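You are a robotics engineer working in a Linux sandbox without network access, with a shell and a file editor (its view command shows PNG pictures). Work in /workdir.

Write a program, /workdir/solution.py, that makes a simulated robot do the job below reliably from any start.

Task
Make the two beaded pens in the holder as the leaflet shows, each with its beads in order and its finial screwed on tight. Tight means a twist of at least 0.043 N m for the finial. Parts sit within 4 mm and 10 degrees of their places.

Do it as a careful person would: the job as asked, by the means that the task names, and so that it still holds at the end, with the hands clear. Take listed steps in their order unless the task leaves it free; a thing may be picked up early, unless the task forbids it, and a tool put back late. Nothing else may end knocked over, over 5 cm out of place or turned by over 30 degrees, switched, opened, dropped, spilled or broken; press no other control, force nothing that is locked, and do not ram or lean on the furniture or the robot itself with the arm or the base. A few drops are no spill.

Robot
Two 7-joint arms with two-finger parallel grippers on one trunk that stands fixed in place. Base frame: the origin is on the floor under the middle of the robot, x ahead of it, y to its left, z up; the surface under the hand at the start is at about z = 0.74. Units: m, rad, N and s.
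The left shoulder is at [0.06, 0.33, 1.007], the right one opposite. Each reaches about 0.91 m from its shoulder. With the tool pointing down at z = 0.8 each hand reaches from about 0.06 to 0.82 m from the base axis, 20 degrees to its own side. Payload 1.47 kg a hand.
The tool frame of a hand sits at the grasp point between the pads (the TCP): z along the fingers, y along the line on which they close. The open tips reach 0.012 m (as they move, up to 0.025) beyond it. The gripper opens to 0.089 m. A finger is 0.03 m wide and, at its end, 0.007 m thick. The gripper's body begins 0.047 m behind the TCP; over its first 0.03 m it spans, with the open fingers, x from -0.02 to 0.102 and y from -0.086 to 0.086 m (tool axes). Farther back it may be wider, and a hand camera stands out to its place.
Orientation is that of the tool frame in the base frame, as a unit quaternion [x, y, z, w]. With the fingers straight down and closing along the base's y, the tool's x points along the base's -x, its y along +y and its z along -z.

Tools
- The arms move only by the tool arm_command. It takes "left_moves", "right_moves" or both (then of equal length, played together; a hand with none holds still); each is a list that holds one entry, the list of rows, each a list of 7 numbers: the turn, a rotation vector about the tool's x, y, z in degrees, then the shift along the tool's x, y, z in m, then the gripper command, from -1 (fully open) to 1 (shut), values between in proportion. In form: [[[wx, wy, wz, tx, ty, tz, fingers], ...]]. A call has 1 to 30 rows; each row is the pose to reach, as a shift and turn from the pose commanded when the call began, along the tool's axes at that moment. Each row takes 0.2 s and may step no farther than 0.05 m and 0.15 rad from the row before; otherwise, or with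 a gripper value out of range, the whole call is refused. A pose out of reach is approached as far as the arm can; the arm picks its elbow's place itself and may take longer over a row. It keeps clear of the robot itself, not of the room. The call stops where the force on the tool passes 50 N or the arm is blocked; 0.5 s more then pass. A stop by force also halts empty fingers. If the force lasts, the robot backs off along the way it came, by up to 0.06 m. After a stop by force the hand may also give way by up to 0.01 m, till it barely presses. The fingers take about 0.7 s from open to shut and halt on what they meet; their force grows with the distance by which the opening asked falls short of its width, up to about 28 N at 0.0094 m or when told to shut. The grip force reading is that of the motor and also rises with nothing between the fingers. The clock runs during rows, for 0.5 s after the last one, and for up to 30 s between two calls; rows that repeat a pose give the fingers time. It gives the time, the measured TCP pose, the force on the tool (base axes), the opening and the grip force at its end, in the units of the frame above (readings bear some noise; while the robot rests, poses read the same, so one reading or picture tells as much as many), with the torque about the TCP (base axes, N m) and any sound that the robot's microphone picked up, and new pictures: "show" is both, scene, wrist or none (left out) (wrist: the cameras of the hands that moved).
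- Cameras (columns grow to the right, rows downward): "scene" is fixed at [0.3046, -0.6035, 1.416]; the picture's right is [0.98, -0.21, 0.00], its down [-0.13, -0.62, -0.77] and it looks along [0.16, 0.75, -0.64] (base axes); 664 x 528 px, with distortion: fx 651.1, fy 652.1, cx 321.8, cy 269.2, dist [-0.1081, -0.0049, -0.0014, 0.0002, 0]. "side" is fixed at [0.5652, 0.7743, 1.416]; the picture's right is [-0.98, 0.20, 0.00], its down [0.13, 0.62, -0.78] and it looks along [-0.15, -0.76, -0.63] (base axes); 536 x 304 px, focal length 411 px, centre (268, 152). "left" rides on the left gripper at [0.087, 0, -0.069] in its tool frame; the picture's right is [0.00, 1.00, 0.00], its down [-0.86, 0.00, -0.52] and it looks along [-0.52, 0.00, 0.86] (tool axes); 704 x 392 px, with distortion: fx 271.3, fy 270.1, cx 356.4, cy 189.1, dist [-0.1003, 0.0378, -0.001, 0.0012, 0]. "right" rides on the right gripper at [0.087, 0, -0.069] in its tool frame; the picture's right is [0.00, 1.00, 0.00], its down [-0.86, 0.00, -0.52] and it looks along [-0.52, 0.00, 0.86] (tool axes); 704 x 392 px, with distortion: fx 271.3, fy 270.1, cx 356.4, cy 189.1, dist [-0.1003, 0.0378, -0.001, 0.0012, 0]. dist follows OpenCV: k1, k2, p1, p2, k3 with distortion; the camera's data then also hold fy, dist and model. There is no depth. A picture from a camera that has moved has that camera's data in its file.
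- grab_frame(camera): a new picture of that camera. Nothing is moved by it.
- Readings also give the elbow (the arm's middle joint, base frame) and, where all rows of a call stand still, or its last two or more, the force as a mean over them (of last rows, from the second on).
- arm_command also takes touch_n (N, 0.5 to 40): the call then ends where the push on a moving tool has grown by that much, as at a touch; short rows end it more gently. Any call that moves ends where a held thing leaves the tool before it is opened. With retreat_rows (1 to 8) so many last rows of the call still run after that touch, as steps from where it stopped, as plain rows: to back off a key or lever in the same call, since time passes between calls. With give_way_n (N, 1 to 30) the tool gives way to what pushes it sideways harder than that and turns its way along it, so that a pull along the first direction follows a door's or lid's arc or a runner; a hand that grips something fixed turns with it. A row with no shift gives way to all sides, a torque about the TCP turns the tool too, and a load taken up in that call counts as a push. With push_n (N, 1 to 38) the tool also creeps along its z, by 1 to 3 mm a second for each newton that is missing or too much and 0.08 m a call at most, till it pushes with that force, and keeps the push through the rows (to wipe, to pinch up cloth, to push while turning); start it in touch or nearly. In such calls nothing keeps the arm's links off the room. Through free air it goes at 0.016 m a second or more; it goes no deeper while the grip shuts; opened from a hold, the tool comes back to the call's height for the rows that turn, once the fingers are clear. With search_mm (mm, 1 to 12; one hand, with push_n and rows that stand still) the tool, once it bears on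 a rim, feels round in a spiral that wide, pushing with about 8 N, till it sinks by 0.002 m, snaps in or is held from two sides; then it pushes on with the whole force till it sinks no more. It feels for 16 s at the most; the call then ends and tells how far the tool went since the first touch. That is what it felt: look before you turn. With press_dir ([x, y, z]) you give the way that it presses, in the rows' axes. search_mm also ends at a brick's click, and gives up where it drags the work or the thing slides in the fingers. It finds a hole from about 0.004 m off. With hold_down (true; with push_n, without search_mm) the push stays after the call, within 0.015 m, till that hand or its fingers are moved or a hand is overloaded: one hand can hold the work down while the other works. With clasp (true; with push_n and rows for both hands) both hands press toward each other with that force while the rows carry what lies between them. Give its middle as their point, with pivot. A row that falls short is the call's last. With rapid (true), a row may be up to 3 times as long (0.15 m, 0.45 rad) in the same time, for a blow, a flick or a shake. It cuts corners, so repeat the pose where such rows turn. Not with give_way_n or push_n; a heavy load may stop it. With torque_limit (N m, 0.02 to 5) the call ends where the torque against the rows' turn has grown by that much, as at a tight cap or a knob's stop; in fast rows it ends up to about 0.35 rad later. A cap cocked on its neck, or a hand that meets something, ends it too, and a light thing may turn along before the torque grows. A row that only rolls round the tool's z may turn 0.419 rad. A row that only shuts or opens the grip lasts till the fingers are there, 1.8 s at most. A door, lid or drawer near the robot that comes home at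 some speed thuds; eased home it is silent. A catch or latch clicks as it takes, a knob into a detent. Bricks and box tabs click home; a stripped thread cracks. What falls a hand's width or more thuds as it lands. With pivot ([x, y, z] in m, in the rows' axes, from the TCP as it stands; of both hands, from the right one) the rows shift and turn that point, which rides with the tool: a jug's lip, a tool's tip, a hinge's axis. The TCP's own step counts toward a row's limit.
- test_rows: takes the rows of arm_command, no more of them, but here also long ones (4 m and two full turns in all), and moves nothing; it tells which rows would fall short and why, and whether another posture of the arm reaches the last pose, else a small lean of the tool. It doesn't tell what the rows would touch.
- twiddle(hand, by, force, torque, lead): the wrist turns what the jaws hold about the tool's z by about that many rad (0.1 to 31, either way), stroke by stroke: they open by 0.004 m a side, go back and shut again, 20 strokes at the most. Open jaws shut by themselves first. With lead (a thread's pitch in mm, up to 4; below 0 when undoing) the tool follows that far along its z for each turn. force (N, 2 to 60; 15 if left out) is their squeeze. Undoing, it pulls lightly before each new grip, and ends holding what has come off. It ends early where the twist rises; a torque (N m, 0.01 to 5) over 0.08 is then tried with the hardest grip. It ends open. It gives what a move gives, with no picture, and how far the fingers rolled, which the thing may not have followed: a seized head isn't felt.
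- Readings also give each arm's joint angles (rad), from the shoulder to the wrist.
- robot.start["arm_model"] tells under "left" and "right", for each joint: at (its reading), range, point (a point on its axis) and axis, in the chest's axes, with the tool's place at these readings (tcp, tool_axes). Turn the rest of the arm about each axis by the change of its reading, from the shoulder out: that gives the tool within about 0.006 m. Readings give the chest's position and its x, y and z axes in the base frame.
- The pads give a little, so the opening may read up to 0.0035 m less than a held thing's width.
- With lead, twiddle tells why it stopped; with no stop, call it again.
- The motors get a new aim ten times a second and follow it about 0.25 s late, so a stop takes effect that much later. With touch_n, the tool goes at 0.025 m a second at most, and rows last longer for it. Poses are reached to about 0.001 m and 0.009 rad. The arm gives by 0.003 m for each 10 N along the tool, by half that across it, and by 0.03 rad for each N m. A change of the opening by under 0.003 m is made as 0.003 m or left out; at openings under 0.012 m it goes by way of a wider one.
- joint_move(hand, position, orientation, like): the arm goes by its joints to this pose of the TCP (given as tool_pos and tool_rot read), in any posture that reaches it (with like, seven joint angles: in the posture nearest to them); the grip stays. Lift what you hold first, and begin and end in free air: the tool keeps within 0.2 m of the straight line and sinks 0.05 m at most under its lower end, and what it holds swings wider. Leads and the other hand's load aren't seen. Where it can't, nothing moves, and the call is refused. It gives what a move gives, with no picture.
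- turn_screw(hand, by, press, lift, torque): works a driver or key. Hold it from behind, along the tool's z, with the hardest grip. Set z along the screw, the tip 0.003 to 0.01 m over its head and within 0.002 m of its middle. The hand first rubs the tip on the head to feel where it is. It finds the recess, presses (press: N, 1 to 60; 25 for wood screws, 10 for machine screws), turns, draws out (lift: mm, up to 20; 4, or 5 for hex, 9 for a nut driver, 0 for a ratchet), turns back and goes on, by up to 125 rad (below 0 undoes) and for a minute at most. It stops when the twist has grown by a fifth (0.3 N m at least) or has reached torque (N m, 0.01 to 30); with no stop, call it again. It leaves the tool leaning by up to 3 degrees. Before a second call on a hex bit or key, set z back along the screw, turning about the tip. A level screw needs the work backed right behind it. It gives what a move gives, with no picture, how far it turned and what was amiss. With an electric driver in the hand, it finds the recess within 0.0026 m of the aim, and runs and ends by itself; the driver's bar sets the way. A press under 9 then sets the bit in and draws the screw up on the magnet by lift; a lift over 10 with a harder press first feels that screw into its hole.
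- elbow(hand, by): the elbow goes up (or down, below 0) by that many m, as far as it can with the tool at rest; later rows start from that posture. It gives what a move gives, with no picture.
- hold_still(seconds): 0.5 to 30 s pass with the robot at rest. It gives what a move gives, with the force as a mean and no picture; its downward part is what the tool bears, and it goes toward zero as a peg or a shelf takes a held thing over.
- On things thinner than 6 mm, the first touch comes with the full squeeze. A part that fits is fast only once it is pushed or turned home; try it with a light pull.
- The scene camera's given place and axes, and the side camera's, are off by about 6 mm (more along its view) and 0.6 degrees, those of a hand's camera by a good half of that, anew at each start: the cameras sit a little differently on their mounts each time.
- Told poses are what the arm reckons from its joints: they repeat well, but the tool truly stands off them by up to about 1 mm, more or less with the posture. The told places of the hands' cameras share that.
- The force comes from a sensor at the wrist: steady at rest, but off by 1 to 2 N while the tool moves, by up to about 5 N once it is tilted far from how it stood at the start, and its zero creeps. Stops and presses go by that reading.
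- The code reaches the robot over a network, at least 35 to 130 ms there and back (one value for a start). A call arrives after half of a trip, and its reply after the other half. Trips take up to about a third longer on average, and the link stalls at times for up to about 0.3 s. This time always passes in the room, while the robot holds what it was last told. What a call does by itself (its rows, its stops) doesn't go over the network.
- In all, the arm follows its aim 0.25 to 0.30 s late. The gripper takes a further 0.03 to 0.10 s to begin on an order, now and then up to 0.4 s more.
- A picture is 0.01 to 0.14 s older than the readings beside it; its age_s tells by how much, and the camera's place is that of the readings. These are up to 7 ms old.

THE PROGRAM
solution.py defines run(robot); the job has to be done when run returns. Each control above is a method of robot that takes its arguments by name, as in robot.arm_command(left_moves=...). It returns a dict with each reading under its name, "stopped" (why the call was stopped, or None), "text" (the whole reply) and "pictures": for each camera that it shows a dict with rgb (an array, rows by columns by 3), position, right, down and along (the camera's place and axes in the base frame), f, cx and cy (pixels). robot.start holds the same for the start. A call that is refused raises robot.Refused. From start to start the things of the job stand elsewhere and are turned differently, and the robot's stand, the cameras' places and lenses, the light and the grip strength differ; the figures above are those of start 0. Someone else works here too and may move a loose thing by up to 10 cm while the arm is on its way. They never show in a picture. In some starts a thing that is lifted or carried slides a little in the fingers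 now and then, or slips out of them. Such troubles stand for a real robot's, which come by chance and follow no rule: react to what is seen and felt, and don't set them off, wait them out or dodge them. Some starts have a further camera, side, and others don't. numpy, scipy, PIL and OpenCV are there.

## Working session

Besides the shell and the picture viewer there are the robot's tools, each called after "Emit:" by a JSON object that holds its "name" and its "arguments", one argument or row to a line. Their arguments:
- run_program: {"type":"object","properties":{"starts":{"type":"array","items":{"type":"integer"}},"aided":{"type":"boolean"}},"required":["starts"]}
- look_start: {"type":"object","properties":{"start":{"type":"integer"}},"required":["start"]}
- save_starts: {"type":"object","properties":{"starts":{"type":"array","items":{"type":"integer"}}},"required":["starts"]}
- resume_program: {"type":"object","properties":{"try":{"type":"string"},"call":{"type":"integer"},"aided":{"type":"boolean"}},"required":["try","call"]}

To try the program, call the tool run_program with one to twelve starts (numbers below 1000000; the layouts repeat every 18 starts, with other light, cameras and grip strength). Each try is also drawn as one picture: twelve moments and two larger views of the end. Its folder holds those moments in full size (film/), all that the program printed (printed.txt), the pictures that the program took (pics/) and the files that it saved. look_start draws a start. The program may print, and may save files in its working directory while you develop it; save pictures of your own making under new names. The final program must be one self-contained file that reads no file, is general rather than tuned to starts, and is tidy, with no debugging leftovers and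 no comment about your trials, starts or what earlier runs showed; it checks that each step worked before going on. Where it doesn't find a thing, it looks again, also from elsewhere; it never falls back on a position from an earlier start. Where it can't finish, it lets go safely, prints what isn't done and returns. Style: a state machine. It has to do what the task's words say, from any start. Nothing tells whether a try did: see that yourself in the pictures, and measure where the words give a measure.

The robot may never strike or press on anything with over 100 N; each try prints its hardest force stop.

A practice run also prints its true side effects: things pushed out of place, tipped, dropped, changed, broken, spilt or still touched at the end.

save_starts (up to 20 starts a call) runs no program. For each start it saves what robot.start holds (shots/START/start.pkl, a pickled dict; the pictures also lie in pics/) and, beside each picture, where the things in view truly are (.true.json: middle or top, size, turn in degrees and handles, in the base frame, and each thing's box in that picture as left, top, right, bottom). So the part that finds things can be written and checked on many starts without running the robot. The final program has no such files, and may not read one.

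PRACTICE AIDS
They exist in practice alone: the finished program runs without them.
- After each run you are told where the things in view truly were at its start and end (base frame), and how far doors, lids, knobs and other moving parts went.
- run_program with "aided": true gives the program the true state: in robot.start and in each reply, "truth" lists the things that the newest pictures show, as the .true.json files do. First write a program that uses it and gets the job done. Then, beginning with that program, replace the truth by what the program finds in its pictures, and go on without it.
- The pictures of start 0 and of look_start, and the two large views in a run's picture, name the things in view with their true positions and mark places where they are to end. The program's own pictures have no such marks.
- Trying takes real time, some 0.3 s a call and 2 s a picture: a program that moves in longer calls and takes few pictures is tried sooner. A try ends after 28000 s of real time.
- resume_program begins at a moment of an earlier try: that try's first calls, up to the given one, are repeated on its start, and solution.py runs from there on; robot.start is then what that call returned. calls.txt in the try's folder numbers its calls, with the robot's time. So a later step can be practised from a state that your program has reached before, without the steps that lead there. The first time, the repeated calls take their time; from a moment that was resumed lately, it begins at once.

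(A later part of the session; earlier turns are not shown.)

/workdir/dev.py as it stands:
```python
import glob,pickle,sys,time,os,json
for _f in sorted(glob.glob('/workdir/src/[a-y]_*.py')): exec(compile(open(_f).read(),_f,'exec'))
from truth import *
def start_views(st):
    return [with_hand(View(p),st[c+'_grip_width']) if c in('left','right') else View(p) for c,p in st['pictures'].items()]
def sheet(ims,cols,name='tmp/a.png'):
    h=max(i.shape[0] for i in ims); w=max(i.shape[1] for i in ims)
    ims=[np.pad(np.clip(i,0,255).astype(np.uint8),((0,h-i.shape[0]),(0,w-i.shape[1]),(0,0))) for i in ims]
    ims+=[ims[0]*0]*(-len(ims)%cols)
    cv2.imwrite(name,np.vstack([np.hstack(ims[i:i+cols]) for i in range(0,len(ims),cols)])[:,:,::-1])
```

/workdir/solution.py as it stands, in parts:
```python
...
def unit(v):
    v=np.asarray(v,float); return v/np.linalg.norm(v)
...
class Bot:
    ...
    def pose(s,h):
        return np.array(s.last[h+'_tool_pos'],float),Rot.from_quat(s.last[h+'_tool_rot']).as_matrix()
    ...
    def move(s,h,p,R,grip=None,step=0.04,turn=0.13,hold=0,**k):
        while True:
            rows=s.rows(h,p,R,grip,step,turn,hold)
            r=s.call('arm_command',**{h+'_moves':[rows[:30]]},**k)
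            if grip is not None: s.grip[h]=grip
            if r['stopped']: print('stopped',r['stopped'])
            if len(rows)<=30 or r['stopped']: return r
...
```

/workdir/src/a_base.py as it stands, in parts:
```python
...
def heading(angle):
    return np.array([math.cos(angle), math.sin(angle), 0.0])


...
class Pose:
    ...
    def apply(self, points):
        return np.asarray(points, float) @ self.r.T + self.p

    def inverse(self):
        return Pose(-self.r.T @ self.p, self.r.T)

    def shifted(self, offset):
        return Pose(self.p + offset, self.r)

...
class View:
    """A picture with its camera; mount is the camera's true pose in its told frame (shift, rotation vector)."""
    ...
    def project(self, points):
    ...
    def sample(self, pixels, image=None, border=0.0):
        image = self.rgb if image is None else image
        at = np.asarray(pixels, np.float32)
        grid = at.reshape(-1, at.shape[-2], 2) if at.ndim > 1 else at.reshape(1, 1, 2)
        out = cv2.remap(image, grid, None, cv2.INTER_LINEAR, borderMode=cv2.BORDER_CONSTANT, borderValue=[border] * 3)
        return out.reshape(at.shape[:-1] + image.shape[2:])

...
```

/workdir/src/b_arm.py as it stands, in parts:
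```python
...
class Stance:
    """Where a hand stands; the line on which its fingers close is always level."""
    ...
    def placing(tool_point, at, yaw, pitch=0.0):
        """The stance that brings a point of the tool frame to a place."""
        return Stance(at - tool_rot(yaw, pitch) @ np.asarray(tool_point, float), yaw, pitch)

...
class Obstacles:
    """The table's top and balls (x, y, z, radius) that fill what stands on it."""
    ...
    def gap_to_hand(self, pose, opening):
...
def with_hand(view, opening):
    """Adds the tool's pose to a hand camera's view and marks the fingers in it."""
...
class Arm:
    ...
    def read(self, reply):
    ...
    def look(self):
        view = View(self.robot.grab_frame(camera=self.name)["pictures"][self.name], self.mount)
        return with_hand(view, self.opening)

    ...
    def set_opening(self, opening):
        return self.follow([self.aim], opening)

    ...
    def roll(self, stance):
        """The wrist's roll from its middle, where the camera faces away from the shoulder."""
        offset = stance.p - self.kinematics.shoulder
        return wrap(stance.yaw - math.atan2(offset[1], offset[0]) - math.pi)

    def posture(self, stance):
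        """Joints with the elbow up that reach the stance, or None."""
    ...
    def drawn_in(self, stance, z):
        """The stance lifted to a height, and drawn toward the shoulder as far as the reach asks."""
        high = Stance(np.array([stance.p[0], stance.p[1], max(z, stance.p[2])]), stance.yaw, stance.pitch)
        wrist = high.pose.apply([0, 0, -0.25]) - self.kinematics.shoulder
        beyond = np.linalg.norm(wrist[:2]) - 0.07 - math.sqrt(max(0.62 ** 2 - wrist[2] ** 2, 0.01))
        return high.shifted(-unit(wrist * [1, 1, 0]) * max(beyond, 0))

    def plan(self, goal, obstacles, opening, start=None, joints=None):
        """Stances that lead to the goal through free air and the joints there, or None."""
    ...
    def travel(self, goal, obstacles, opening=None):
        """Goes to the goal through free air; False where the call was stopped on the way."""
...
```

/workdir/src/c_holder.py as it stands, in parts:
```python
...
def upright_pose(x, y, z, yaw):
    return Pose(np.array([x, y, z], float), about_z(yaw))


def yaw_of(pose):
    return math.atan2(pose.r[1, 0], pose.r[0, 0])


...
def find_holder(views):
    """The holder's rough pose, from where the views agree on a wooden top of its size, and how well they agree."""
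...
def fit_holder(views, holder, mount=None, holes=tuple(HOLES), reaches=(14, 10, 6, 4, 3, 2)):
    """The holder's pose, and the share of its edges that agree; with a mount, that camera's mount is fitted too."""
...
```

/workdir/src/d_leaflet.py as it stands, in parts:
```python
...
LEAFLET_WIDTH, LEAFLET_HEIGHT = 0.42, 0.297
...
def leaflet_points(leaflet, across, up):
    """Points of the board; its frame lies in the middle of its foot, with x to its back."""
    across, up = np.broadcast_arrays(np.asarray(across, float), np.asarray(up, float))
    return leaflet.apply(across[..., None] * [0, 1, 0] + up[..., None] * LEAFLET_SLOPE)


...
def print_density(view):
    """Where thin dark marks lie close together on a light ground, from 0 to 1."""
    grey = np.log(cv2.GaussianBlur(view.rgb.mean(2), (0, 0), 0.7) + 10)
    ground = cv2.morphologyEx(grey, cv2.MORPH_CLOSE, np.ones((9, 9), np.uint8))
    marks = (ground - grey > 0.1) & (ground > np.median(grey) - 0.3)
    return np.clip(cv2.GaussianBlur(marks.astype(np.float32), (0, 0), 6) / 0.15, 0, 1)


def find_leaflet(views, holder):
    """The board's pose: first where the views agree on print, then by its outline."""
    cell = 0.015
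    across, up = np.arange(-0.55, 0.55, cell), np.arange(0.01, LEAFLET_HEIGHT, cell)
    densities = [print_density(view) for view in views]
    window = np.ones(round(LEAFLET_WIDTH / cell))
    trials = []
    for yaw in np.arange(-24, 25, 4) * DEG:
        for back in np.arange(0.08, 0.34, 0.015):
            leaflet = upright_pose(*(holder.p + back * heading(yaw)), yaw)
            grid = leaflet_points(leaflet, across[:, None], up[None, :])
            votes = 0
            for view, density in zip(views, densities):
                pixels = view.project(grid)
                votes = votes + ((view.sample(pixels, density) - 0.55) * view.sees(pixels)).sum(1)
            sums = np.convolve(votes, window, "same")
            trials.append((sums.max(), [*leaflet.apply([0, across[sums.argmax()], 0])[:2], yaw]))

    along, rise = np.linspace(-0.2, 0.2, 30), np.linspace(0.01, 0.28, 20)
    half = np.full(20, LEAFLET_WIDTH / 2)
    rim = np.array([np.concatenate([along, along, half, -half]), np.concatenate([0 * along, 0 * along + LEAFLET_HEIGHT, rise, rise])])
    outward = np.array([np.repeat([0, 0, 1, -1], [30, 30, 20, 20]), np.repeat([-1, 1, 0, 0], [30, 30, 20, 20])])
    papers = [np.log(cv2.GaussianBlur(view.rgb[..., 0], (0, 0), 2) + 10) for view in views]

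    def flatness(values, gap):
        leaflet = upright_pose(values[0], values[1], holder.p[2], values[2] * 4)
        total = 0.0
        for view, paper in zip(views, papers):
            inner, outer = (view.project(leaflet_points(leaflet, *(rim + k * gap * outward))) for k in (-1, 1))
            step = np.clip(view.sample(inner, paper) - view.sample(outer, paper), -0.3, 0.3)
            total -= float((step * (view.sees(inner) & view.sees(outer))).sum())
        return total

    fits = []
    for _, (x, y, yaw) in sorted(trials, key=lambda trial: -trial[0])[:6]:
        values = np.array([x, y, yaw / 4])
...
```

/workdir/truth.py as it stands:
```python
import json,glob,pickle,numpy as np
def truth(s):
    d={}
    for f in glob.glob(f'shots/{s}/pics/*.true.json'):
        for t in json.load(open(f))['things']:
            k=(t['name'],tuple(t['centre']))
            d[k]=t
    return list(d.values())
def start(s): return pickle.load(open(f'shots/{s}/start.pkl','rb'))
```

View /workdir/tmp/a.png

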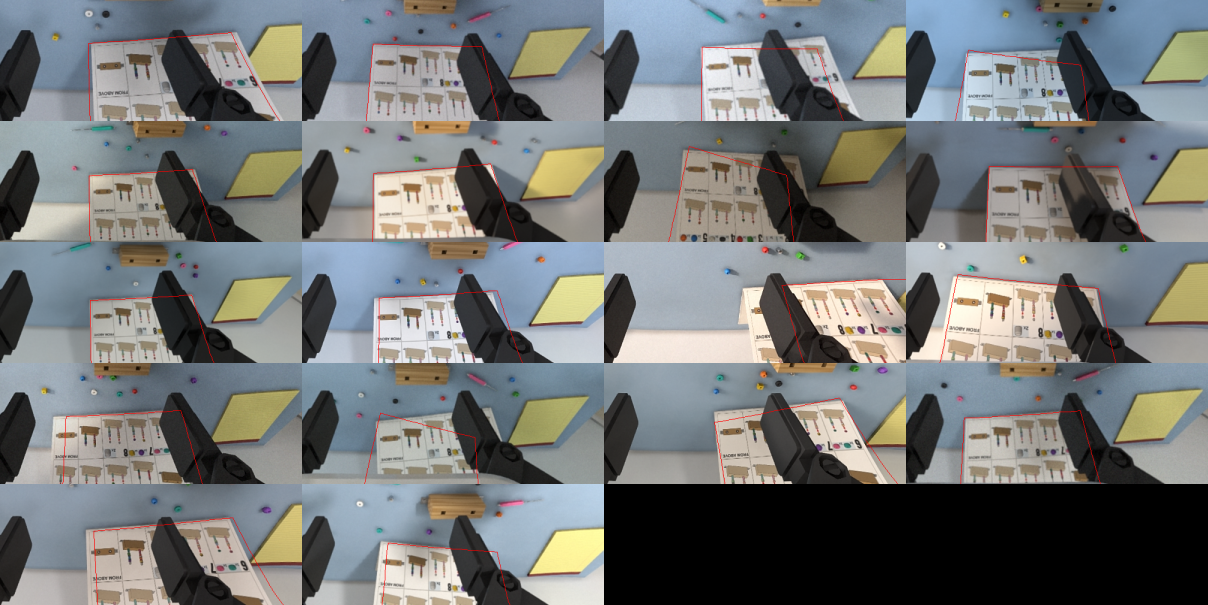

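```bash
cd /workdir; python3 - <<'E'
s=open('src/d_leaflet.py').read()
a=s.index('def find_leaflet')
s=s[:a]+'''def find_leaflet(views, holder):
    """The board's pose, from where the views agree on print inside a light outline of its size."""
    cell, gap = 0.006, 0.008
    across = np.arange(-0.5, 0.5, cell)
    up = np.concatenate([[-gap, gap], np.linspace(0.02, 0.27, 8), [LEAFLET_HEIGHT - gap, LEAFLET_HEIGHT + gap]])
    half = round(LEAFLET_WIDTH / 2 / cell)
    window = np.ones(2 * half + 1) / (2 * half + 1)
    layers = [np.dstack([np.log(cv2.GaussianBlur(view.rgb[..., 0], (0, 0), 1.5) + 10), print_density(view),
                         np.where(view.hidden > 0, 0, 1).astype(np.float32)]) for view in views]
    best = (-np.inf, None)
    for yaw in np.arange(-24, 25, 2) * DEG:
        for back in np.arange(0.1, 0.33, cell):
            leaflet = upright_pose(*(holder.p + back * heading(yaw)), yaw)
            grid = leaflet_points(leaflet, across[:, None], up[None, :])
            score = 0
            for view, layer in zip(views, layers):
                light, marks, seen = np.moveaxis(view.sample(view.project(grid), layer), 2, 0)
                light[seen < 0.99] = np.nan
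                foot, top = (np.nan_to_num(np.clip(light[:, i] - light[:, j], -0.25, 0.25)) for i, j in ((1, 0), (-2, -1)))
                sides = np.nan_to_num(np.clip(np.roll(light, -2, 0) - np.roll(light, 2, 0), -0.25, 0.25))[:, 2:-2].mean(1)
                printed = ((marks - 0.3) * seen)[:, 2:-2].mean(1)
                score = score + np.convolve(1.5 * foot + top + 0.5 * printed, window, "same")
                score = score + 0.7 * (np.roll(sides, half) - np.roll(sides, -half))
            at = half + int(score[half:-half].argmax())
            if score[at] > best[0]:
                best = (score[at], upright_pose(*leaflet.apply([0, across[at], 0]), yaw))
    return best[1]
'''
open('src/d_leaflet.py','w').write(s)
E
python3 t2.py
```

```text
0 [0.189 0.101] 4 [0.807 0.164] nearest part [-0.036 -0.303] to holder [0.036 0.063 0.071] between 0.042 0.56
1 [0.215 0.027] -2 [ 0.838 -0.027] nearest part [-0.043 -0.124] to holder [0.037 0.039 0.058] between 0.055 0.54
2 [ 0.211 -0.022] 6 [ 0.831 -0.113] nearest part [-0.072  0.109] to holder [0.035 0.054 0.068] between 0.051 0.55
3 [ 0.223 -0.072] 2 [ 0.842 -0.121] nearest part [-0.049  0.09 ] to holder [0.026 0.035 0.049] between 0.045 0.54
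4 [ 0.245 -0.003] 4 [ 0.919 -0.045] nearest part [-0.057 -0.266] to holder [0.048 0.081 0.084] between 0.045 0.54
5 [0.22  0.009] 6 [0.839 0.066] nearest part [-0.047  0.325] to holder [0.014 0.052 0.063] between 0.046 0.57
6 [0.231 0.034] -6 [ 0.852 -0.126] nearest part [-0.049 -0.06 ] to holder [0.04  0.042 0.06 ] between 0.048 0.53
7 [0.215 0.033] -2 [0.839 0.03 ] nearest part [-0.056  0.299] to holder [0.04  0.046 0.074] between 0.057 0.54
8 [0.242 0.048] 2 [0.909 0.047] nearest part [-0.086  0.107] to holder [0.016 0.034 0.06 ] between 0.044 0.55
9 [ 0.222 -0.017] 4 [ 0.894 -0.014] nearest part [-0.061 -0.001] to holder [0.033 0.083 0.084] between 0.046 0.56
10 [0.214 0.091] 4 [ 0.933 -0.   ] nearest part [-0.079 -0.257] to holder [0.012 0.036 0.056] between 0.036 0.56
11 [ 0.207 -0.019] -8 [ 0.93  -0.185] nearest part [-0.028 -0.176] to holder [0.034 0.045 0.061] between 0.051 0.56
12 [ 0.234 -0.008] 6 [0.853 0.005] nearest part [-0.096  0.027] to holder [0.041 0.044 0.061] between 0.039 0.59
13 [0.211 0.072] 10 [ 0.881 -0.065] nearest part [-0.049 -0.264] to holder [0.03  0.065 0.093] between 0.065 0.56
14 [0.19  0.005] 4 [0.811 0.064] nearest part [-0.063  0.213] to holder [0.035 0.039 0.05 ] between 0.043 0.57
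15 [0.238 0.015] 4 [0.859 0.021] nearest part [-0.058  0.188] to holder [0.041 0.044 0.066] between 0.037 0.58
16 [0.222 0.046] 6 [ 0.847 -0.096] nearest part [-0.035  0.297] to holder [0.042 0.048 0.061] between 0.065 0.58
17 [0.225 0.021] -8 [0.944 0.002] nearest part [-0.042 -0.426] to holder [0.04  0.079 0.086] between 0.07 0.58
```

View /workdir/tmp/a.png

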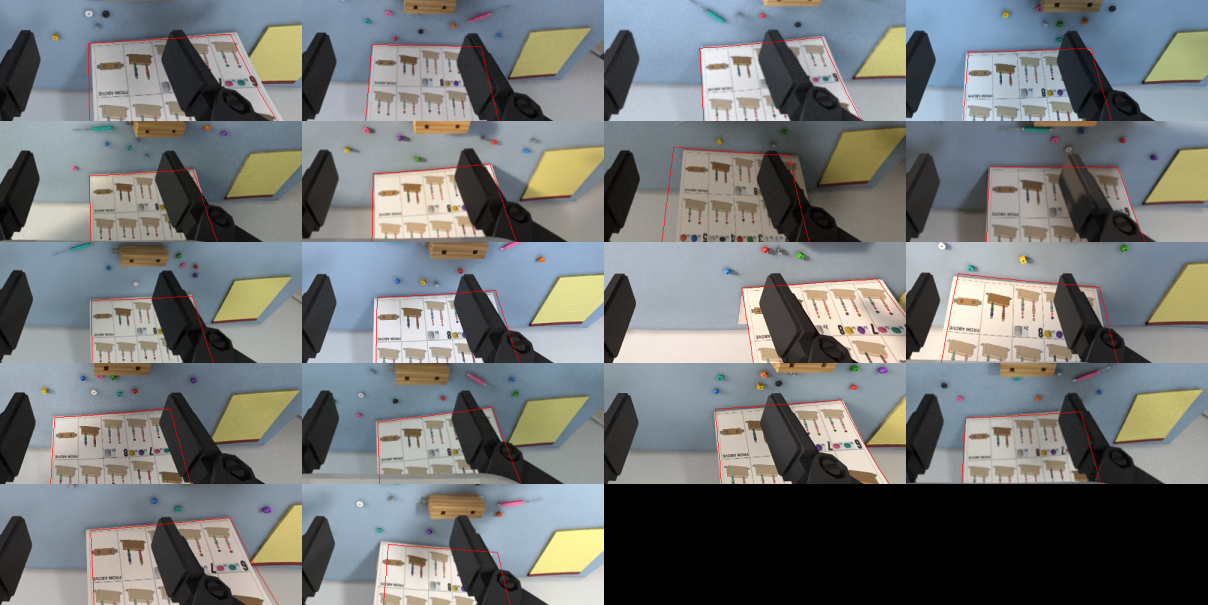

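```bash
cd /workdir; cat > x_common.py <<'E'


import pickle
LOG=[]
def keep(view,tag,**k):
    LOG.append(dict(tag=tag,rgb=view.rgb.astype(np.uint8),told=(view.told.p,view.told.r),pose=(view.pose.p,view.pose.r),focal=view.focal,centre=view.centre,dist=view.dist,hidden=view.hidden>0,**k))
    return view
def dump(): pickle.dump(LOG,open('log.pkl','wb'))
class Spy:
    """wraps the robot, keeps the truth"""
    def __init__(s,r):
        s._r=r; s.start=r.start; s.Refused=r.Refused; s.truth={}; s.clock=0; s.note(r.start)
    def note(s,rep):
        s.clock=rep.get('clock',s.clock)
        if rep.get('truth'):
            s.latest=rep['truth']
            for t in rep['truth']:
                if t['name']!='finial': s.truth[t['name']]=t
    def __getattr__(s,n):
        def f(**k):
            rep=getattr(s._r,n)(**k); s.note(rep); s.last=rep
            if rep.get('stopped'): print('   [%s stopped: %s]'%(n,rep['stopped']))
            return rep
        return f
def mm(v): return np.round(np.asarray(v)*1000,1)
E
cat > x4.py <<'E'

def holder_balls(holder):
    xs=np.linspace(-0.018,0.018,7); ys=np.linspace(-0.066,0.066,21); zs=np.linspace(0.004,0.052,8)
    P=np.array([[x,y,z] for x in xs for y in ys for z in zs if abs(x)>0.017 or abs(y)>0.065 or z>0.051])
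    return np.column_stack([holder.apply(P),np.full(len(P),0.0055)])
def leaflet_balls(lf):
    P=leaflet_points(lf,np.arange(-0.21,0.211,0.02)[:,None],np.arange(0,0.3,0.02)[None,:]).reshape(-1,3)+lf.r[:,0]*0.008
    return np.column_stack([P,np.full(len(P),0.02)])
def viewing(target,yaw,pitch,dist,aside=(0,-0.1)):
    return Stance.placing(CAMERA.apply(dist*unit([*aside,1])),target,yaw,pitch)
def calibrate(arm,holder,obs):
    views=[]
    off=holder.p-arm.kinematics.shoulder; az=math.atan2(off[1],off[0])
    for roll,dist,pitch,aside in ((-140,0.17,0,(0,-0.05)),(-60,0.26,0,(0.35,-0.15)),(20,0.17,10,(-0.2,-0.05)),(80,0.24,0,(-0.3,-0.2)),(140,0.19,-10,(0.2,-0.1))):
        g=viewing(holder.apply([0,0,HOLDER_HEIGHT]),az+math.pi-arm.side*roll*DEG,pitch*DEG,dist,aside)
        g=arm.drawn_in(g,0)
        try: arm.travel(g,obs)
        except Blocked as e: print(e,roll); continue
        views.append(keep(arm.look(),'cal'+arm.name,arm=arm.name,tool=(arm.pose.p,arm.pose.r),joints=arm.joints))
    h,m,q=fit_holder(views,holder,np.zeros(6))
    print(arm.name,'holder',mm(h.p),round(yaw_of(h)/DEG,2),'mount',mm(m),round(q,2),len(views))
    arm.mount=m
    return h,views
def run(robot):
    robot=Spy(robot)
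    try: job(robot)
    finally: dump()
def job(robot):
    st=robot.start
    V=[with_hand(View(p),st[c+'_grip_width']) if c in('left','right') else View(p) for c,p in st['pictures'].items()]
    holder,_=find_holder(V[:3]); lf=find_leaflet(V[:3],holder)
    arms={n:Arm(robot,n) for n in ('left','right')}
    fixed=[holder_balls(holder),leaflet_balls(lf)]
    obs=Obstacles(np.vstack(fixed))
    def park(a): a.travel(Stance(np.array([0.32,-0.48*a.side,1.03]),-a.side*100*DEG),obs)
    park(arms['right'])
    for hand,name,side in (('left','pink pen barrel','left'),('right','teal pen barrel','right')):
        a=arms[hand]
        holder,_=calibrate(a,holder,obs)
        t=robot.truth[name]; d=heading((t['yaw']+180)*DEG)
        shoulder=np.array(t['centre'])+d*0.0045; shoulder[2]=TABLE+0.0055
        yaw=t['yaw']*DEG; al=30*DEG
        corner=np.array([0.015,0,TIP])
        at=shoulder-d*0.007; at[2]=TABLE+0.0015
        g=Stance.placing(corner,at,yaw,-al)
        a.travel(g.shifted(UP*0.05),obs,opening=0.03)
        keep(a.look(),'penhover',arm=hand)
        a.move(g.shifted(UP*0.008)); a.move(g,stride=0.002,touch_n=4)
        print('down',mm(a.pose.p-g.p),a.force)
        a.set_opening(0); print('grip',a.opening,a.reply[hand+'_finger_force'],a.force)
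        keep(a.look(),'pengrip',arm=hand)
        inhand=g.pose.inverse()@Pose(shoulder,np.stack([-UP,np.cross(d,-UP),d],1))
        a.move(g.shifted(UP*0.06)); print('lift',a.opening)
        keep(a.look(),'penlift',arm=hand)
        a.load=np.column_stack([inhand.apply([[0,0,z] for z in np.arange(-0.075,0.07,0.01)]),np.full(15,0.006)])
        hole=holder.apply(HOLES[side])
        for yy in (180,90*a.side*-1+180*0,):
            hov=Stance.placing(inhand.apply([0,0,-0.078]),hole+UP*0.015,yaw_of(holder)+yy*DEG,math.pi/2-al)
            pl=a.plan(hov,obs,0.011)
            print(yy,pl and (len(pl[0]),np.round(pl[1],2)))
            if pl: break
        a.move(*pl[0]); a.move(hov); print('hover',a.joints,a.force,mm(a.pose.p-hov.p))
        keep(a.look(),'penover',arm=hand,inhand=(inhand.p,inhand.r),holder=(holder.p,holder.r),truth=robot.latest)
        for depth in (-0.002,0.008,0.014,0.02,0.03,0.04):
            ok=a.move(hov.shifted(-UP*(0.015+depth)),stride=0.002,touch_n=6)
            print(depth,ok,mm(a.pose.p-hov.p),a.force,a.torque)
            if not ok: break
        keep(a.look(),'penin',arm=hand)
        a.load=np.zeros((0,4))
        a.set_opening(0.03)
        keep(a.look(),'penfree',arm=hand); print(robot.truth[name])
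        s=a.stance; a.move(s.shifted(-s.pose.r[:,2]*0.06))
        keep(a.look(),'penback',arm=hand)
        fixed.append(np.array([[*(hole+UP*z),0.011] for z in np.arange(0,0.105,0.007)]))
        obs=Obstacles(np.vstack(fixed))
        if hand=='left': park(a)
    a=arms['right']
    for side in HOLES:
      for yy in (-20,-90,-180):
        hov=Stance(holder.apply(HOLES[side])+UP*(0.1+0.045),yy*DEG)
        a.travel(hov,obs)
        keep(a.look(),'rod',arm='right',side=side,holder=(holder.p,holder.r))
    print(robot.clock)
E
cat > build.sh <<'E'
#!/bin/bash
# usage: build.sh extra files
cat src/[a-y]_*.py "$@" > solution.py
E
chmod +x build.sh; ./build.sh x_common.py x4.py; python3 -m pyflakes solution.py 2>/dev/null; python3 -m py_compile solution.py
```

```text
(no output)
```

Emit:
{"name": "run_program", "arguments": {
  "starts": [0],
  "aided": true
}}

```text
start 0: the program ran to its end; ended at 121 s after 78 calls; force stops 0; side effects: none; picture: runs/006_start0/film.png
truly, at the start (base frame, m): pink pen barrel middle [0.42, 0.194, 0.745], turned -129.0 degrees; red round bead middle [0.463, 0.089, 0.747], turned 17.0 degrees; white disc bead middle [0.617, -0.054, 0.744], turned 9.0 degrees; orange hexagon bead middle [0.476, 0.327, 0.747], turned -93.0 degrees; pink disc bead middle [0.424, -0.124, 0.744], turned 143.0 degrees; yellow cube bead middle [0.696, -0.148, 0.747], turned 20.0 degrees; teal pen barrel middle [0.533, -0.096, 0.745], turned 65.0 degrees; green cube bead middle [0.427, 0.01, 0.747], turned 23.0 degrees; black disc bead middle [0.62, -0.012, 0.744], turned 34.0 degrees; blue round bead middle [0.546, 0.196, 0.747], turned 90.0 degrees; teal disc bead middle [0.361, 0.082, 0.744], turned -134.0 degrees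; purple hexagon bead middle [0.377, 0.036, 0.747], turned -165.0 degrees; finial middle [0.5, 0.188, 0.748], turned 13.0 degrees; finial middle [0.658, -0.033, 0.748], turned -125.0 degrees; leaflet middle [0.802, 0.167, 0.873], turned -85.0 degrees
truly, at the end (base frame, m): pink pen barrel middle [0.525, 0.09, 0.82], turned 0.0 degrees; red round bead middle [0.463, 0.089, 0.747], turned 17.0 degrees; white disc bead middle [0.617, -0.054, 0.744], turned 9.0 degrees; orange hexagon bead middle [0.476, 0.327, 0.747], turned -93.0 degrees; pink disc bead middle [0.424, -0.124, 0.744], turned 143.0 degrees; yellow cube bead middle [0.696, -0.148, 0.747], turned 20.0 degrees; teal pen barrel middle [0.525, 0.01, 0.82], turned 0.0 degrees; green cube bead middle [0.427, 0.01, 0.747], turned 23.0 degrees; black disc bead middle [0.62, -0.012, 0.744], turned 34.0 degrees; blue round bead middle [0.546, 0.196, 0.747], turned 90.0 degrees; teal disc bead middle [0.361, 0.082, 0.744], turned -134.0 degrees; purple hexagon bead middle [0.377, 0.036, 0.747], turned -165.0 degrees; finial middle [0.5, 0.188, 0.748], turned 13.0 degrees; finial middle [0.658, -0.033, 0.748], turned -125.0 degrees; leaflet middle [0.802, 0.167, 0.873], turned -85.0 degrees
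left holder [525.   49.6 739.1] -0.12 mount [3.8 2.6 3.2 1.  3.7 4.1] 1.0 5
down [ 0.8 -0.5  0.4] [0.1 0.1 0. ]
grip 0.0108 27.9 [0.1 0.1 0. ]
lift 0.0108
180 (3, array([ 1.89,  0.65, -1.01,  2.61,  0.78, -0.54,  0.33]))
hover [ 1.897  0.663 -1.021  2.611  0.778 -0.527  0.339] [0. 0. 0.] [ 0.3 -0.3  0.1]
-0.002 True [  0.8  -0.  -13. ] [0.1 0.  0.3] [-0.04  0.07  0.  ]
0.008 True [  0.2  -0.2 -23.2] [ 0.  -0.1 -0.1] [-0.04  0.    0.01]
0.014 True [ -0.1   0.2 -29.2] [-0.7  0.1  0.6] [-0.02  0.04  0.02]
0.02 True [ -0.1   0.3 -35.5] [-2.5  0.8  1.3] [0.   0.17 0.03]
0.03 True [ -0.1   0.3 -44.7] [-0.8  0.6  0. ] [-0.04  0.08  0.01]
0.04 True [ -0.3   0.1 -54.8] [0.1 1.3 0.1] [0.01 0.05 0.06]
{'name': 'pink pen barrel', 'centre': [0.525, 0.09, 0.82], 'size': [0.011, 0.011, 0.147], 'yaw': 0.0, 'tilt': 0, 'foot_top_z': [0.746, 0.893]}
no clear way for the right hand -140
right holder [523.6  49.9 739.5] -0.03 mount [-4.1  0.1  3.  -4.3 -3.2  1.9] 0.89 4
down [-0.2 -0.2 -0.4] [-0.1 -1.4  0.1]
grip 0.0112 27.7 [ 0.1 -1.3  0. ]
lift 0.0112
180 (3, array([ 0.7 ,  0.23,  0.16,  2.28, -1.82,  0.76,  2.4 ]))
hover [ 0.705  0.227  0.152  2.274 -1.81   0.761  2.388] [ 0.4 -0.7  0.8] [ 0.3 -0.2 -0.2]
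-0.002 True [ -0.   -0.  -13.7] [ 0.1 -0.6  1. ] [0.05 0.16 0.07]
0.008 True [  0.1  -0.1 -23.8] [ 0.3 -0.7  0.9] [0.06 0.14 0.1 ]
0.014 True [  0.2  -0.  -28.8] [ 0.3 -0.7  0.8] [0.06 0.14 0.09]
0.02 True [  0.1   0.6 -35.6] [ 0.1 -0.3  1. ] [0.05 0.16 0.08]
0.03 True [ -0.    0.6 -45.4] [ 0.  -0.8  1. ] [0.07 0.14 0.12]
0.04 True [ -0.    0.3 -55.4] [ 0.2 -0.6  0.7] [0.06 0.14 0.09]
{'name': 'teal pen barrel', 'centre': [0.525, 0.01, 0.82], 'size': [0.011, 0.011, 0.147], 'yaw': 0.0, 'tilt': 0, 'foot_top_z': [0.746, 0.893]}
120.9
```

```bash
cd /workdir; cat >> dev.py <<'E'
def load(run):
    f=glob.glob(f'runs/{run}*/log.pkl') if isinstance(run,str) else glob.glob(f'runs/{run:03d}_*/log.pkl')
    L=pickle.load(open(f[0],'rb'))
    for l in L:
        v=View.__new__(View); v.rgb=l['rgb'].astype(np.float32); v.told=Pose(*l['told']); v.pose=Pose(*l['pose'])
        v.focal,v.centre,v.dist,v.hidden=l['focal'],l['centre'],l['dist'],l['hidden'].astype(np.float32)
        v.tool=v.told@CAMERA.inverse(); l['view']=v
    return L
def crop(v,px,w=60,h=None,k=4):
    h=h or w; x,y=int(px[0]),int(px[1]); im=v.rgb if hasattr(v,'rgb') else v
    im=np.pad(im,((400,400),(400,400),(0,0)))[400+y-h//2:400+y+h//2,400+x-w//2:400+x+w//2]
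    return cv2.resize(im,None,fx=k,fy=k,interpolation=cv2.INTER_CUBIC)
E
python3 -c "
from dev import *
L=load(6); print([l['tag'] for l in L])
sheet([l['rgb'] for l in L if l['tag'] in('penhover','penlift','penover','penin')][:4]+[l['rgb'] for l in L if l['tag'] in('penover','penback')][2:],2)
sheet([crop(l['view'],(360,140),200,280,2) for l in L if l['tag']=='rod'],3,'tmp/b.png')
"
```

```text
['calleft', 'calleft', 'calleft', 'calleft', 'calleft', 'penhover', 'pengrip', 'penlift', 'penover', 'penin', 'penfree', 'penback', 'calright', 'calright', 'calright', 'calright', 'penhover', 'pengrip', 'penlift', 'penover', 'penin', 'penfree', 'penback', 'rod', 'rod', 'rod', 'rod', 'rod', 'rod']
```

View /workdir/tmp/a.png

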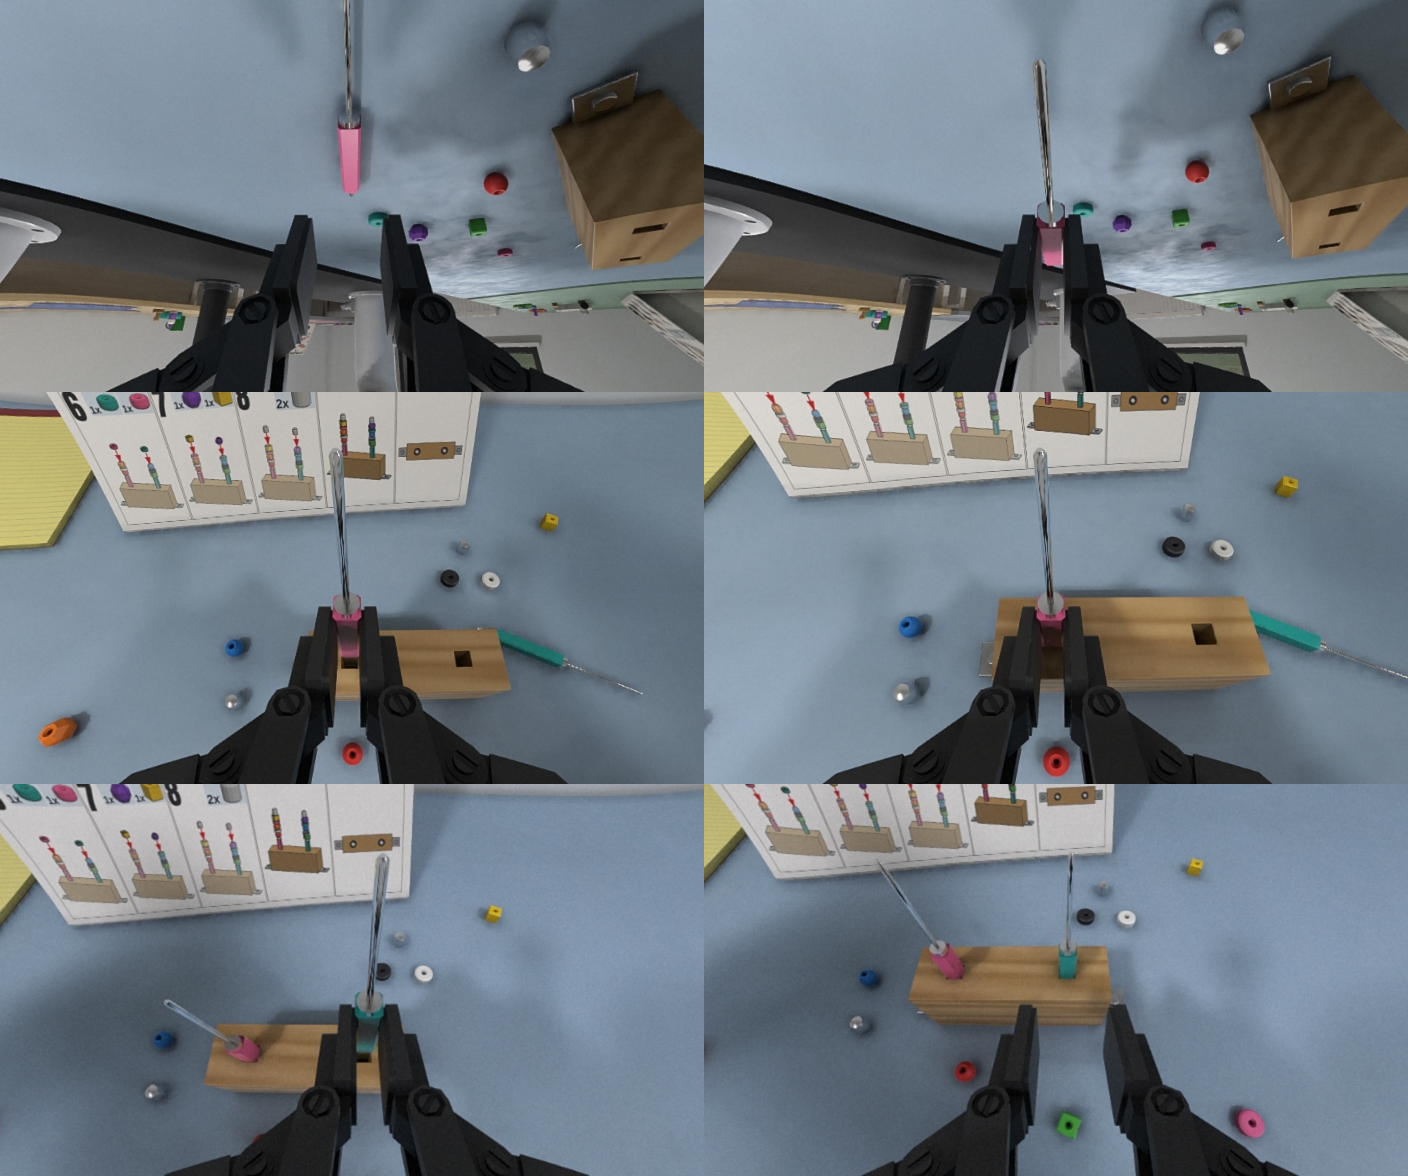

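View /workdir/tmp/b.png

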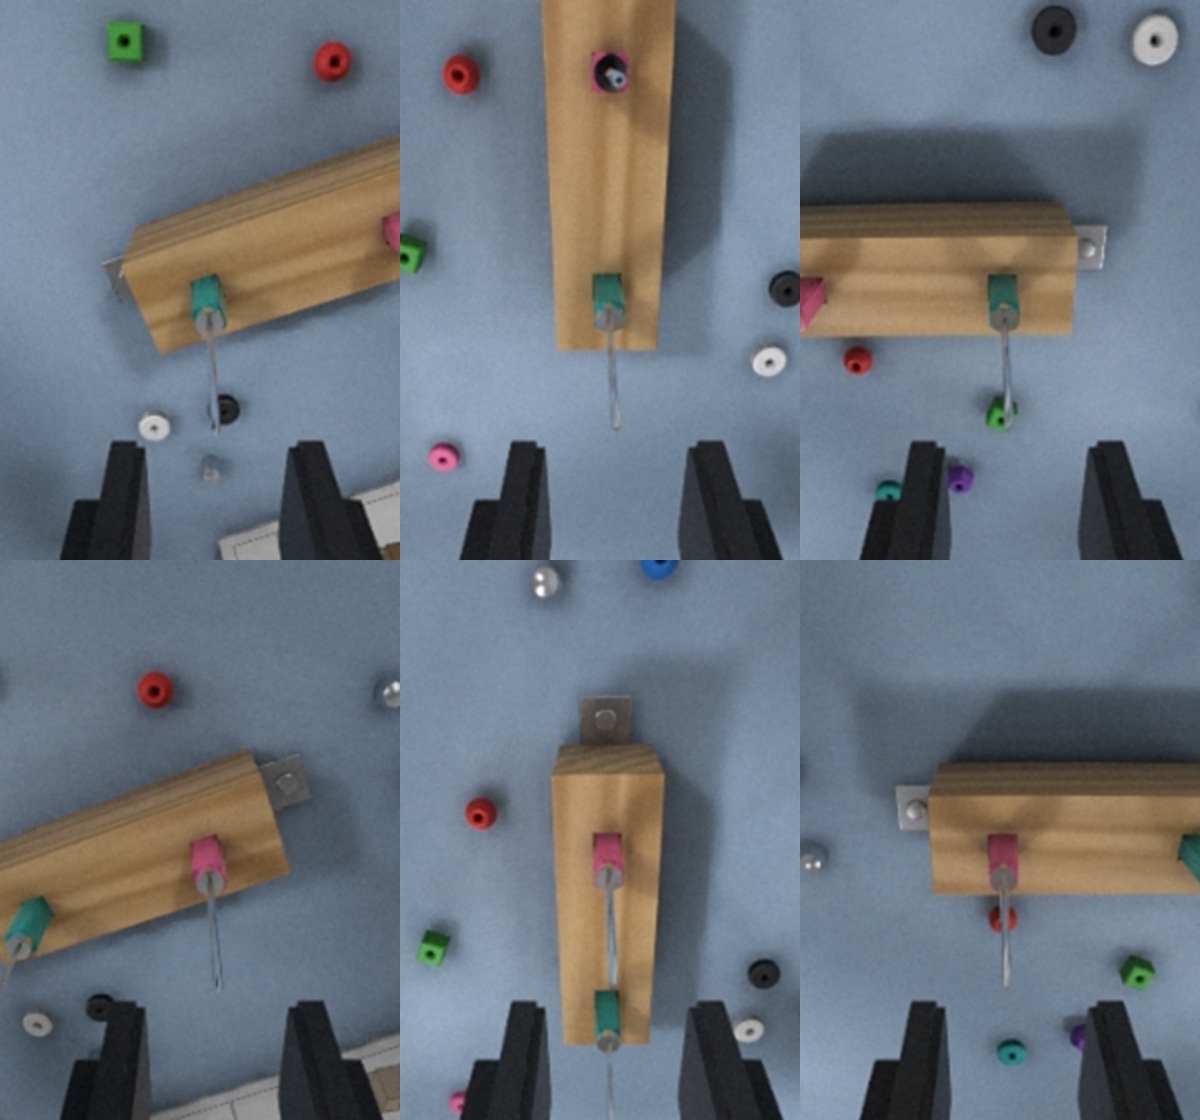

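```bash
cd /workdir; python3 - <<'E'
s=open('x4.py').read()
a=s.index("    a=arms['right']\n    for side in HOLES:")
s=s[:a]+'''    ORDER=[('green cube bead','right'),('red round bead','left'),('black disc bead','right'),('white disc bead','left'),('blue round bead','right'),('orange hexagon bead','left'),('teal disc bead','right'),('pink disc bead','left'),('purple hexagon bead','right'),('yellow cube bead','left'),(0,'left'),(1,'right')]
    HT={'cube':0.014,'round':0.014,'disc':0.008,'hexagon':0.015,'finial':0.015}
    fins=[t for t in st['truth'] if t['name']=='finial']
    top={'left':0.828,'right':0.828}
    cur=arms['right']
    for name,side in ORDER:
        t=robot.truth[name] if isinstance(name,str) else fins[name]
        kind=t['name'].split()[1] if isinstance(name,str) else 'finial'
        c=np.array([*t['centre'][:2],TABLE+0.0015])
        yaws={'cube':t['yaw']+45+np.arange(4)*90,'hexagon':t['yaw']+90+np.arange(6)*60}.get(kind,np.arange(0,360,20))
        others=[[*u['centre'],0.011] for n,u in robot.truth.items() if n!=name and 'bead' in n]
        ob2=Obstacles(np.vstack(fixed+[others]))
        C=[]
        for a in arms.values():
            for y in yaws:
                g=Stance.placing([0,0,TIP],c,y*DEG)
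                if a.posture(g) is None or a.posture(g.shifted(UP*0.045)) is None: continue
                C.append((min(min(ob2.gap_to_hand(g.shifted(UP*z).pose,0.032) for z in (0,0.02,0.045)),0.015)+0.003*(a is cur)-0.001*abs(a.roll(g)),a,g))
        q,a,g=max(C,key=lambda c:c[0])
        if a is not cur: park(cur); cur=a
        hand=a.name
        a.travel(g.shifted(UP*0.045),obs,opening=0.032)
        keep(a.look(),'hover',arm=hand,t=t)
        a.move(g.shifted(UP*0.006)); a.move(g,stride=0.002,touch_n=4)
        a.set_opening(0); print(t['name'],hand,round(q,3),'grip',a.opening,a.reply[hand+'_finger_force'],a.force)
        a.move(g.shifted(UP*0.045))
        keep(a.look(),'lift',arm=hand,t=t)
        tip=holder.apply(HOLES[side]); tip[2]=0.893
        y=(-180 if hand=='right' else 180)*DEG
        hov=Stance.placing([0,0,TIP+0.0015],tip+UP*0.018,y)
        a.travel(hov,obs); a.move(hov)
        keep(a.look(),'over',arm=hand,t=t,tip=tip,truth=robot.latest)
        a.move(hov.shifted(-UP*0.015))
        end=0.893-top[side]-0.0015
        for depth in ((0.002,0.005,0.009,end) if kind!='finial' else (0.001,0.002,0.003,0.004,0.005)):
            ok=a.move(hov.shifted(-UP*(0.018+depth)),stride=0.001 if depth<0.01 else 0.004,touch_n=3)
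            print('  ',round(depth,4),ok,mm(a.pose.p-hov.p+UP*0.018),a.force,a.opening)
            if not ok: break
        keep(a.look(),'in',arm=hand,t=t,tip=tip,truth=robot.latest)
        if kind=='finial':
            print(robot.last['text'][-300:])
            for k in range(4):
                r=robot.twiddle(hand=hand,by=8,force=15,torque=0.06,lead=0.5); a.read(r); a.aim=a.pose
                print(mm(a.pose.p-hov.p+UP*0.018),a.force,a.torque,a.opening,r['text'].split('elbow')[-1])
                keep(a.look(),'twid',arm=hand,t=t,tip=tip,truth=robot.latest)
                print([u for u in robot.latest if u['name']=='finial' and u['centre'][2]>0.8])
        else:
            a.set_opening(a.opening+0.012)
        s=a.stance; a.move(Stance(np.array([*s.p[:2],hov.p[2]]),s.yaw),opening=0.032)
        keep(a.look(),'after',arm=hand,t=t,tip=tip,truth=robot.latest)
        if kind!='finial': print('  ',robot.truth[name]['centre'],robot.truth[name]['yaw'],robot.truth[name]['tilt'])
        top[side]+=HT[kind]
    print(robot.clock)
'''
s=s.replace("    for hand,name,side in","""    a=arms['left']
    for u,w in ((-0.082,0.075),(0.0,0.085),(0.082,0.085)):
        g=viewing(leaflet_points(lf,-u,w),yaw_of(lf)+math.pi,45*DEG,0.135,(0,-0.3))
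        try:
            a.travel(g,Obstacles(fixed[0])); keep(a.look(),'leaf',lf=(lf.p,lf.r)); print(obs.gap_to_hand(g.pose,0.089))
        except Blocked as e: print(e)
    for hand,name,side in""") if 0 else s
open('x4.py','w').write(s)
E
./build.sh x_common.py x4.py
```

```text
(no output)
```

Emit:
{"name": "run_program", "arguments": {
  "starts": [0],
  "aided": true
}}

```text
start 0: the program crashed; ended at 47 s after 34 calls; force stops 0; side effects: none; picture: runs/007_start0/film.png
truly, at the start (base frame, m): pink pen barrel middle [0.42, 0.194, 0.745], turned -129.0 degrees; red round bead middle [0.463, 0.089, 0.747], turned 17.0 degrees; white disc bead middle [0.617, -0.054, 0.744], turned 9.0 degrees; orange hexagon bead middle [0.476, 0.327, 0.747], turned -93.0 degrees; pink disc bead middle [0.424, -0.124, 0.744], turned 143.0 degrees; yellow cube bead middle [0.696, -0.148, 0.747], turned 20.0 degrees; teal pen barrel middle [0.533, -0.096, 0.745], turned 65.0 degrees; green cube bead middle [0.427, 0.01, 0.747], turned 23.0 degrees; black disc bead middle [0.62, -0.012, 0.744], turned 34.0 degrees; blue round bead middle [0.546, 0.196, 0.747], turned 90.0 degrees; teal disc bead middle [0.361, 0.082, 0.744], turned -134.0 degrees; purple hexagon bead middle [0.377, 0.036, 0.747], turned -165.0 degrees; finial middle [0.5, 0.188, 0.748], turned 13.0 degrees; finial middle [0.658, -0.033, 0.748], turned -125.0 degrees; leaflet middle [0.802, 0.167, 0.873], turned -85.0 degrees
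truly, at the end (base frame, m): pink pen barrel middle [0.525, 0.09, 0.82], turned 0.0 degrees; red round bead middle [0.463, 0.089, 0.747], turned 17.0 degrees; white disc bead middle [0.617, -0.054, 0.744], turned 9.0 degrees; orange hexagon bead middle [0.476, 0.327, 0.747], turned -93.0 degrees; pink disc bead middle [0.424, -0.124, 0.744], turned 143.0 degrees; yellow cube bead middle [0.696, -0.148, 0.747], turned 20.0 degrees; teal pen barrel middle [0.533, -0.096, 0.745], turned 65.0 degrees; green cube bead middle [0.427, 0.01, 0.747], turned 23.0 degrees; black disc bead middle [0.62, -0.012, 0.744], turned 34.0 degrees; blue round bead middle [0.546, 0.196, 0.747], turned 90.0 degrees; teal disc bead middle [0.361, 0.082, 0.744], turned -134.0 degrees; purple hexagon bead middle [0.377, 0.036, 0.747], turned -165.0 degrees; finial middle [0.5, 0.188, 0.748], turned 13.0 degrees; finial middle [0.658, -0.033, 0.748], turned -125.0 degrees; leaflet middle [0.802, 0.167, 0.873], turned -85.0 degrees
left holder [525.   49.7 739.4] -0.1 mount [3.8 2.5 3.2 0.6 3.8 3.7] 0.99 5
down [ 0.2 -0.3 -0.4] [ 0.   0.1 -0.1]
grip 0.0112 27.6 [0.  0.1 0.1]
lift 0.0112
180 (3, array([ 1.88,  0.65, -1.01,  2.61,  0.79, -0.54,  0.32]))
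hover [ 1.887  0.653 -1.012  2.611  0.785 -0.532  0.328] [-0.1  0.   0.1] [ 0.3 -0.4 -0.1]
-0.002 True [  0.6   0.  -13.6] [0.  0.1 0.1] [-0.04  0.02 -0.01]
0.008 True [  0.2  -0.3 -23.3] [0.  0.1 0.2] [-0.05  0.05  0.  ]
0.014 True [  0.3   0.2 -28.9] [-0.6  0.   0.7] [-0.03  0.06  0.  ]
0.02 True [ -0.    0.6 -35.7] [-0.1  0.   0.2] [-0.04  0.04  0.01]
0.03 True [ -0.1   0.4 -45.4] [-1.2  0.2  0.6] [-0.05  0.07  0.  ]
0.04 True [ -0.2   0.4 -55.4] [0.  0.1 0.3] [-0.04  0.05 -0.01]
{'name': 'pink pen barrel', 'centre': [0.525, 0.09, 0.82], 'size': [0.011, 0.011, 0.147], 'yaw': 0.0, 'tilt': 0, 'foot_top_z': [0.746, 0.893]}
Traceback (most recent call last):
  File "solution.py", line 705, in run
    try: job(robot)
         ~~~^^^^^^^
  File "solution.py", line 755, in job
    if hand=='left': park(a)
                     ~~~~^^^
  File "solution.py", line 714, in park
    def park(a): a.travel(Stance(np.array([0.32,-0.48*a.side,1.03]),-a.side*100*DEG),obs)
                 ~~~~~~~~^^^^^^^^^^^^^^^^^^^^^^^^^^^^^^^^^^^^^^^^^^^^^^^^^^^^^^^^^^^^^^^^
  File "solution.py", line 438, in travel
    raise Blocked(f"no clear way for the {self.name} hand")
<run_path>.Blocked: no clear way for the left hand
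```

```bash
cd /workdir; tail -n +27 runs/007*/printed.txt | grep -v "^chest" | cut -c1-330
```

```text
                 ~~~~~~~~^^^^^^^^^^^^^^^^^^^^^^^^^^^^^^^^^^^^^^^^^^^^^^^^^^^^^^^^^^^^^^^^
  File "solution.py", line 438, in travel
    raise Blocked(f"no clear way for the {self.name} hand")
<run_path>.Blocked: no clear way for the left hand
```

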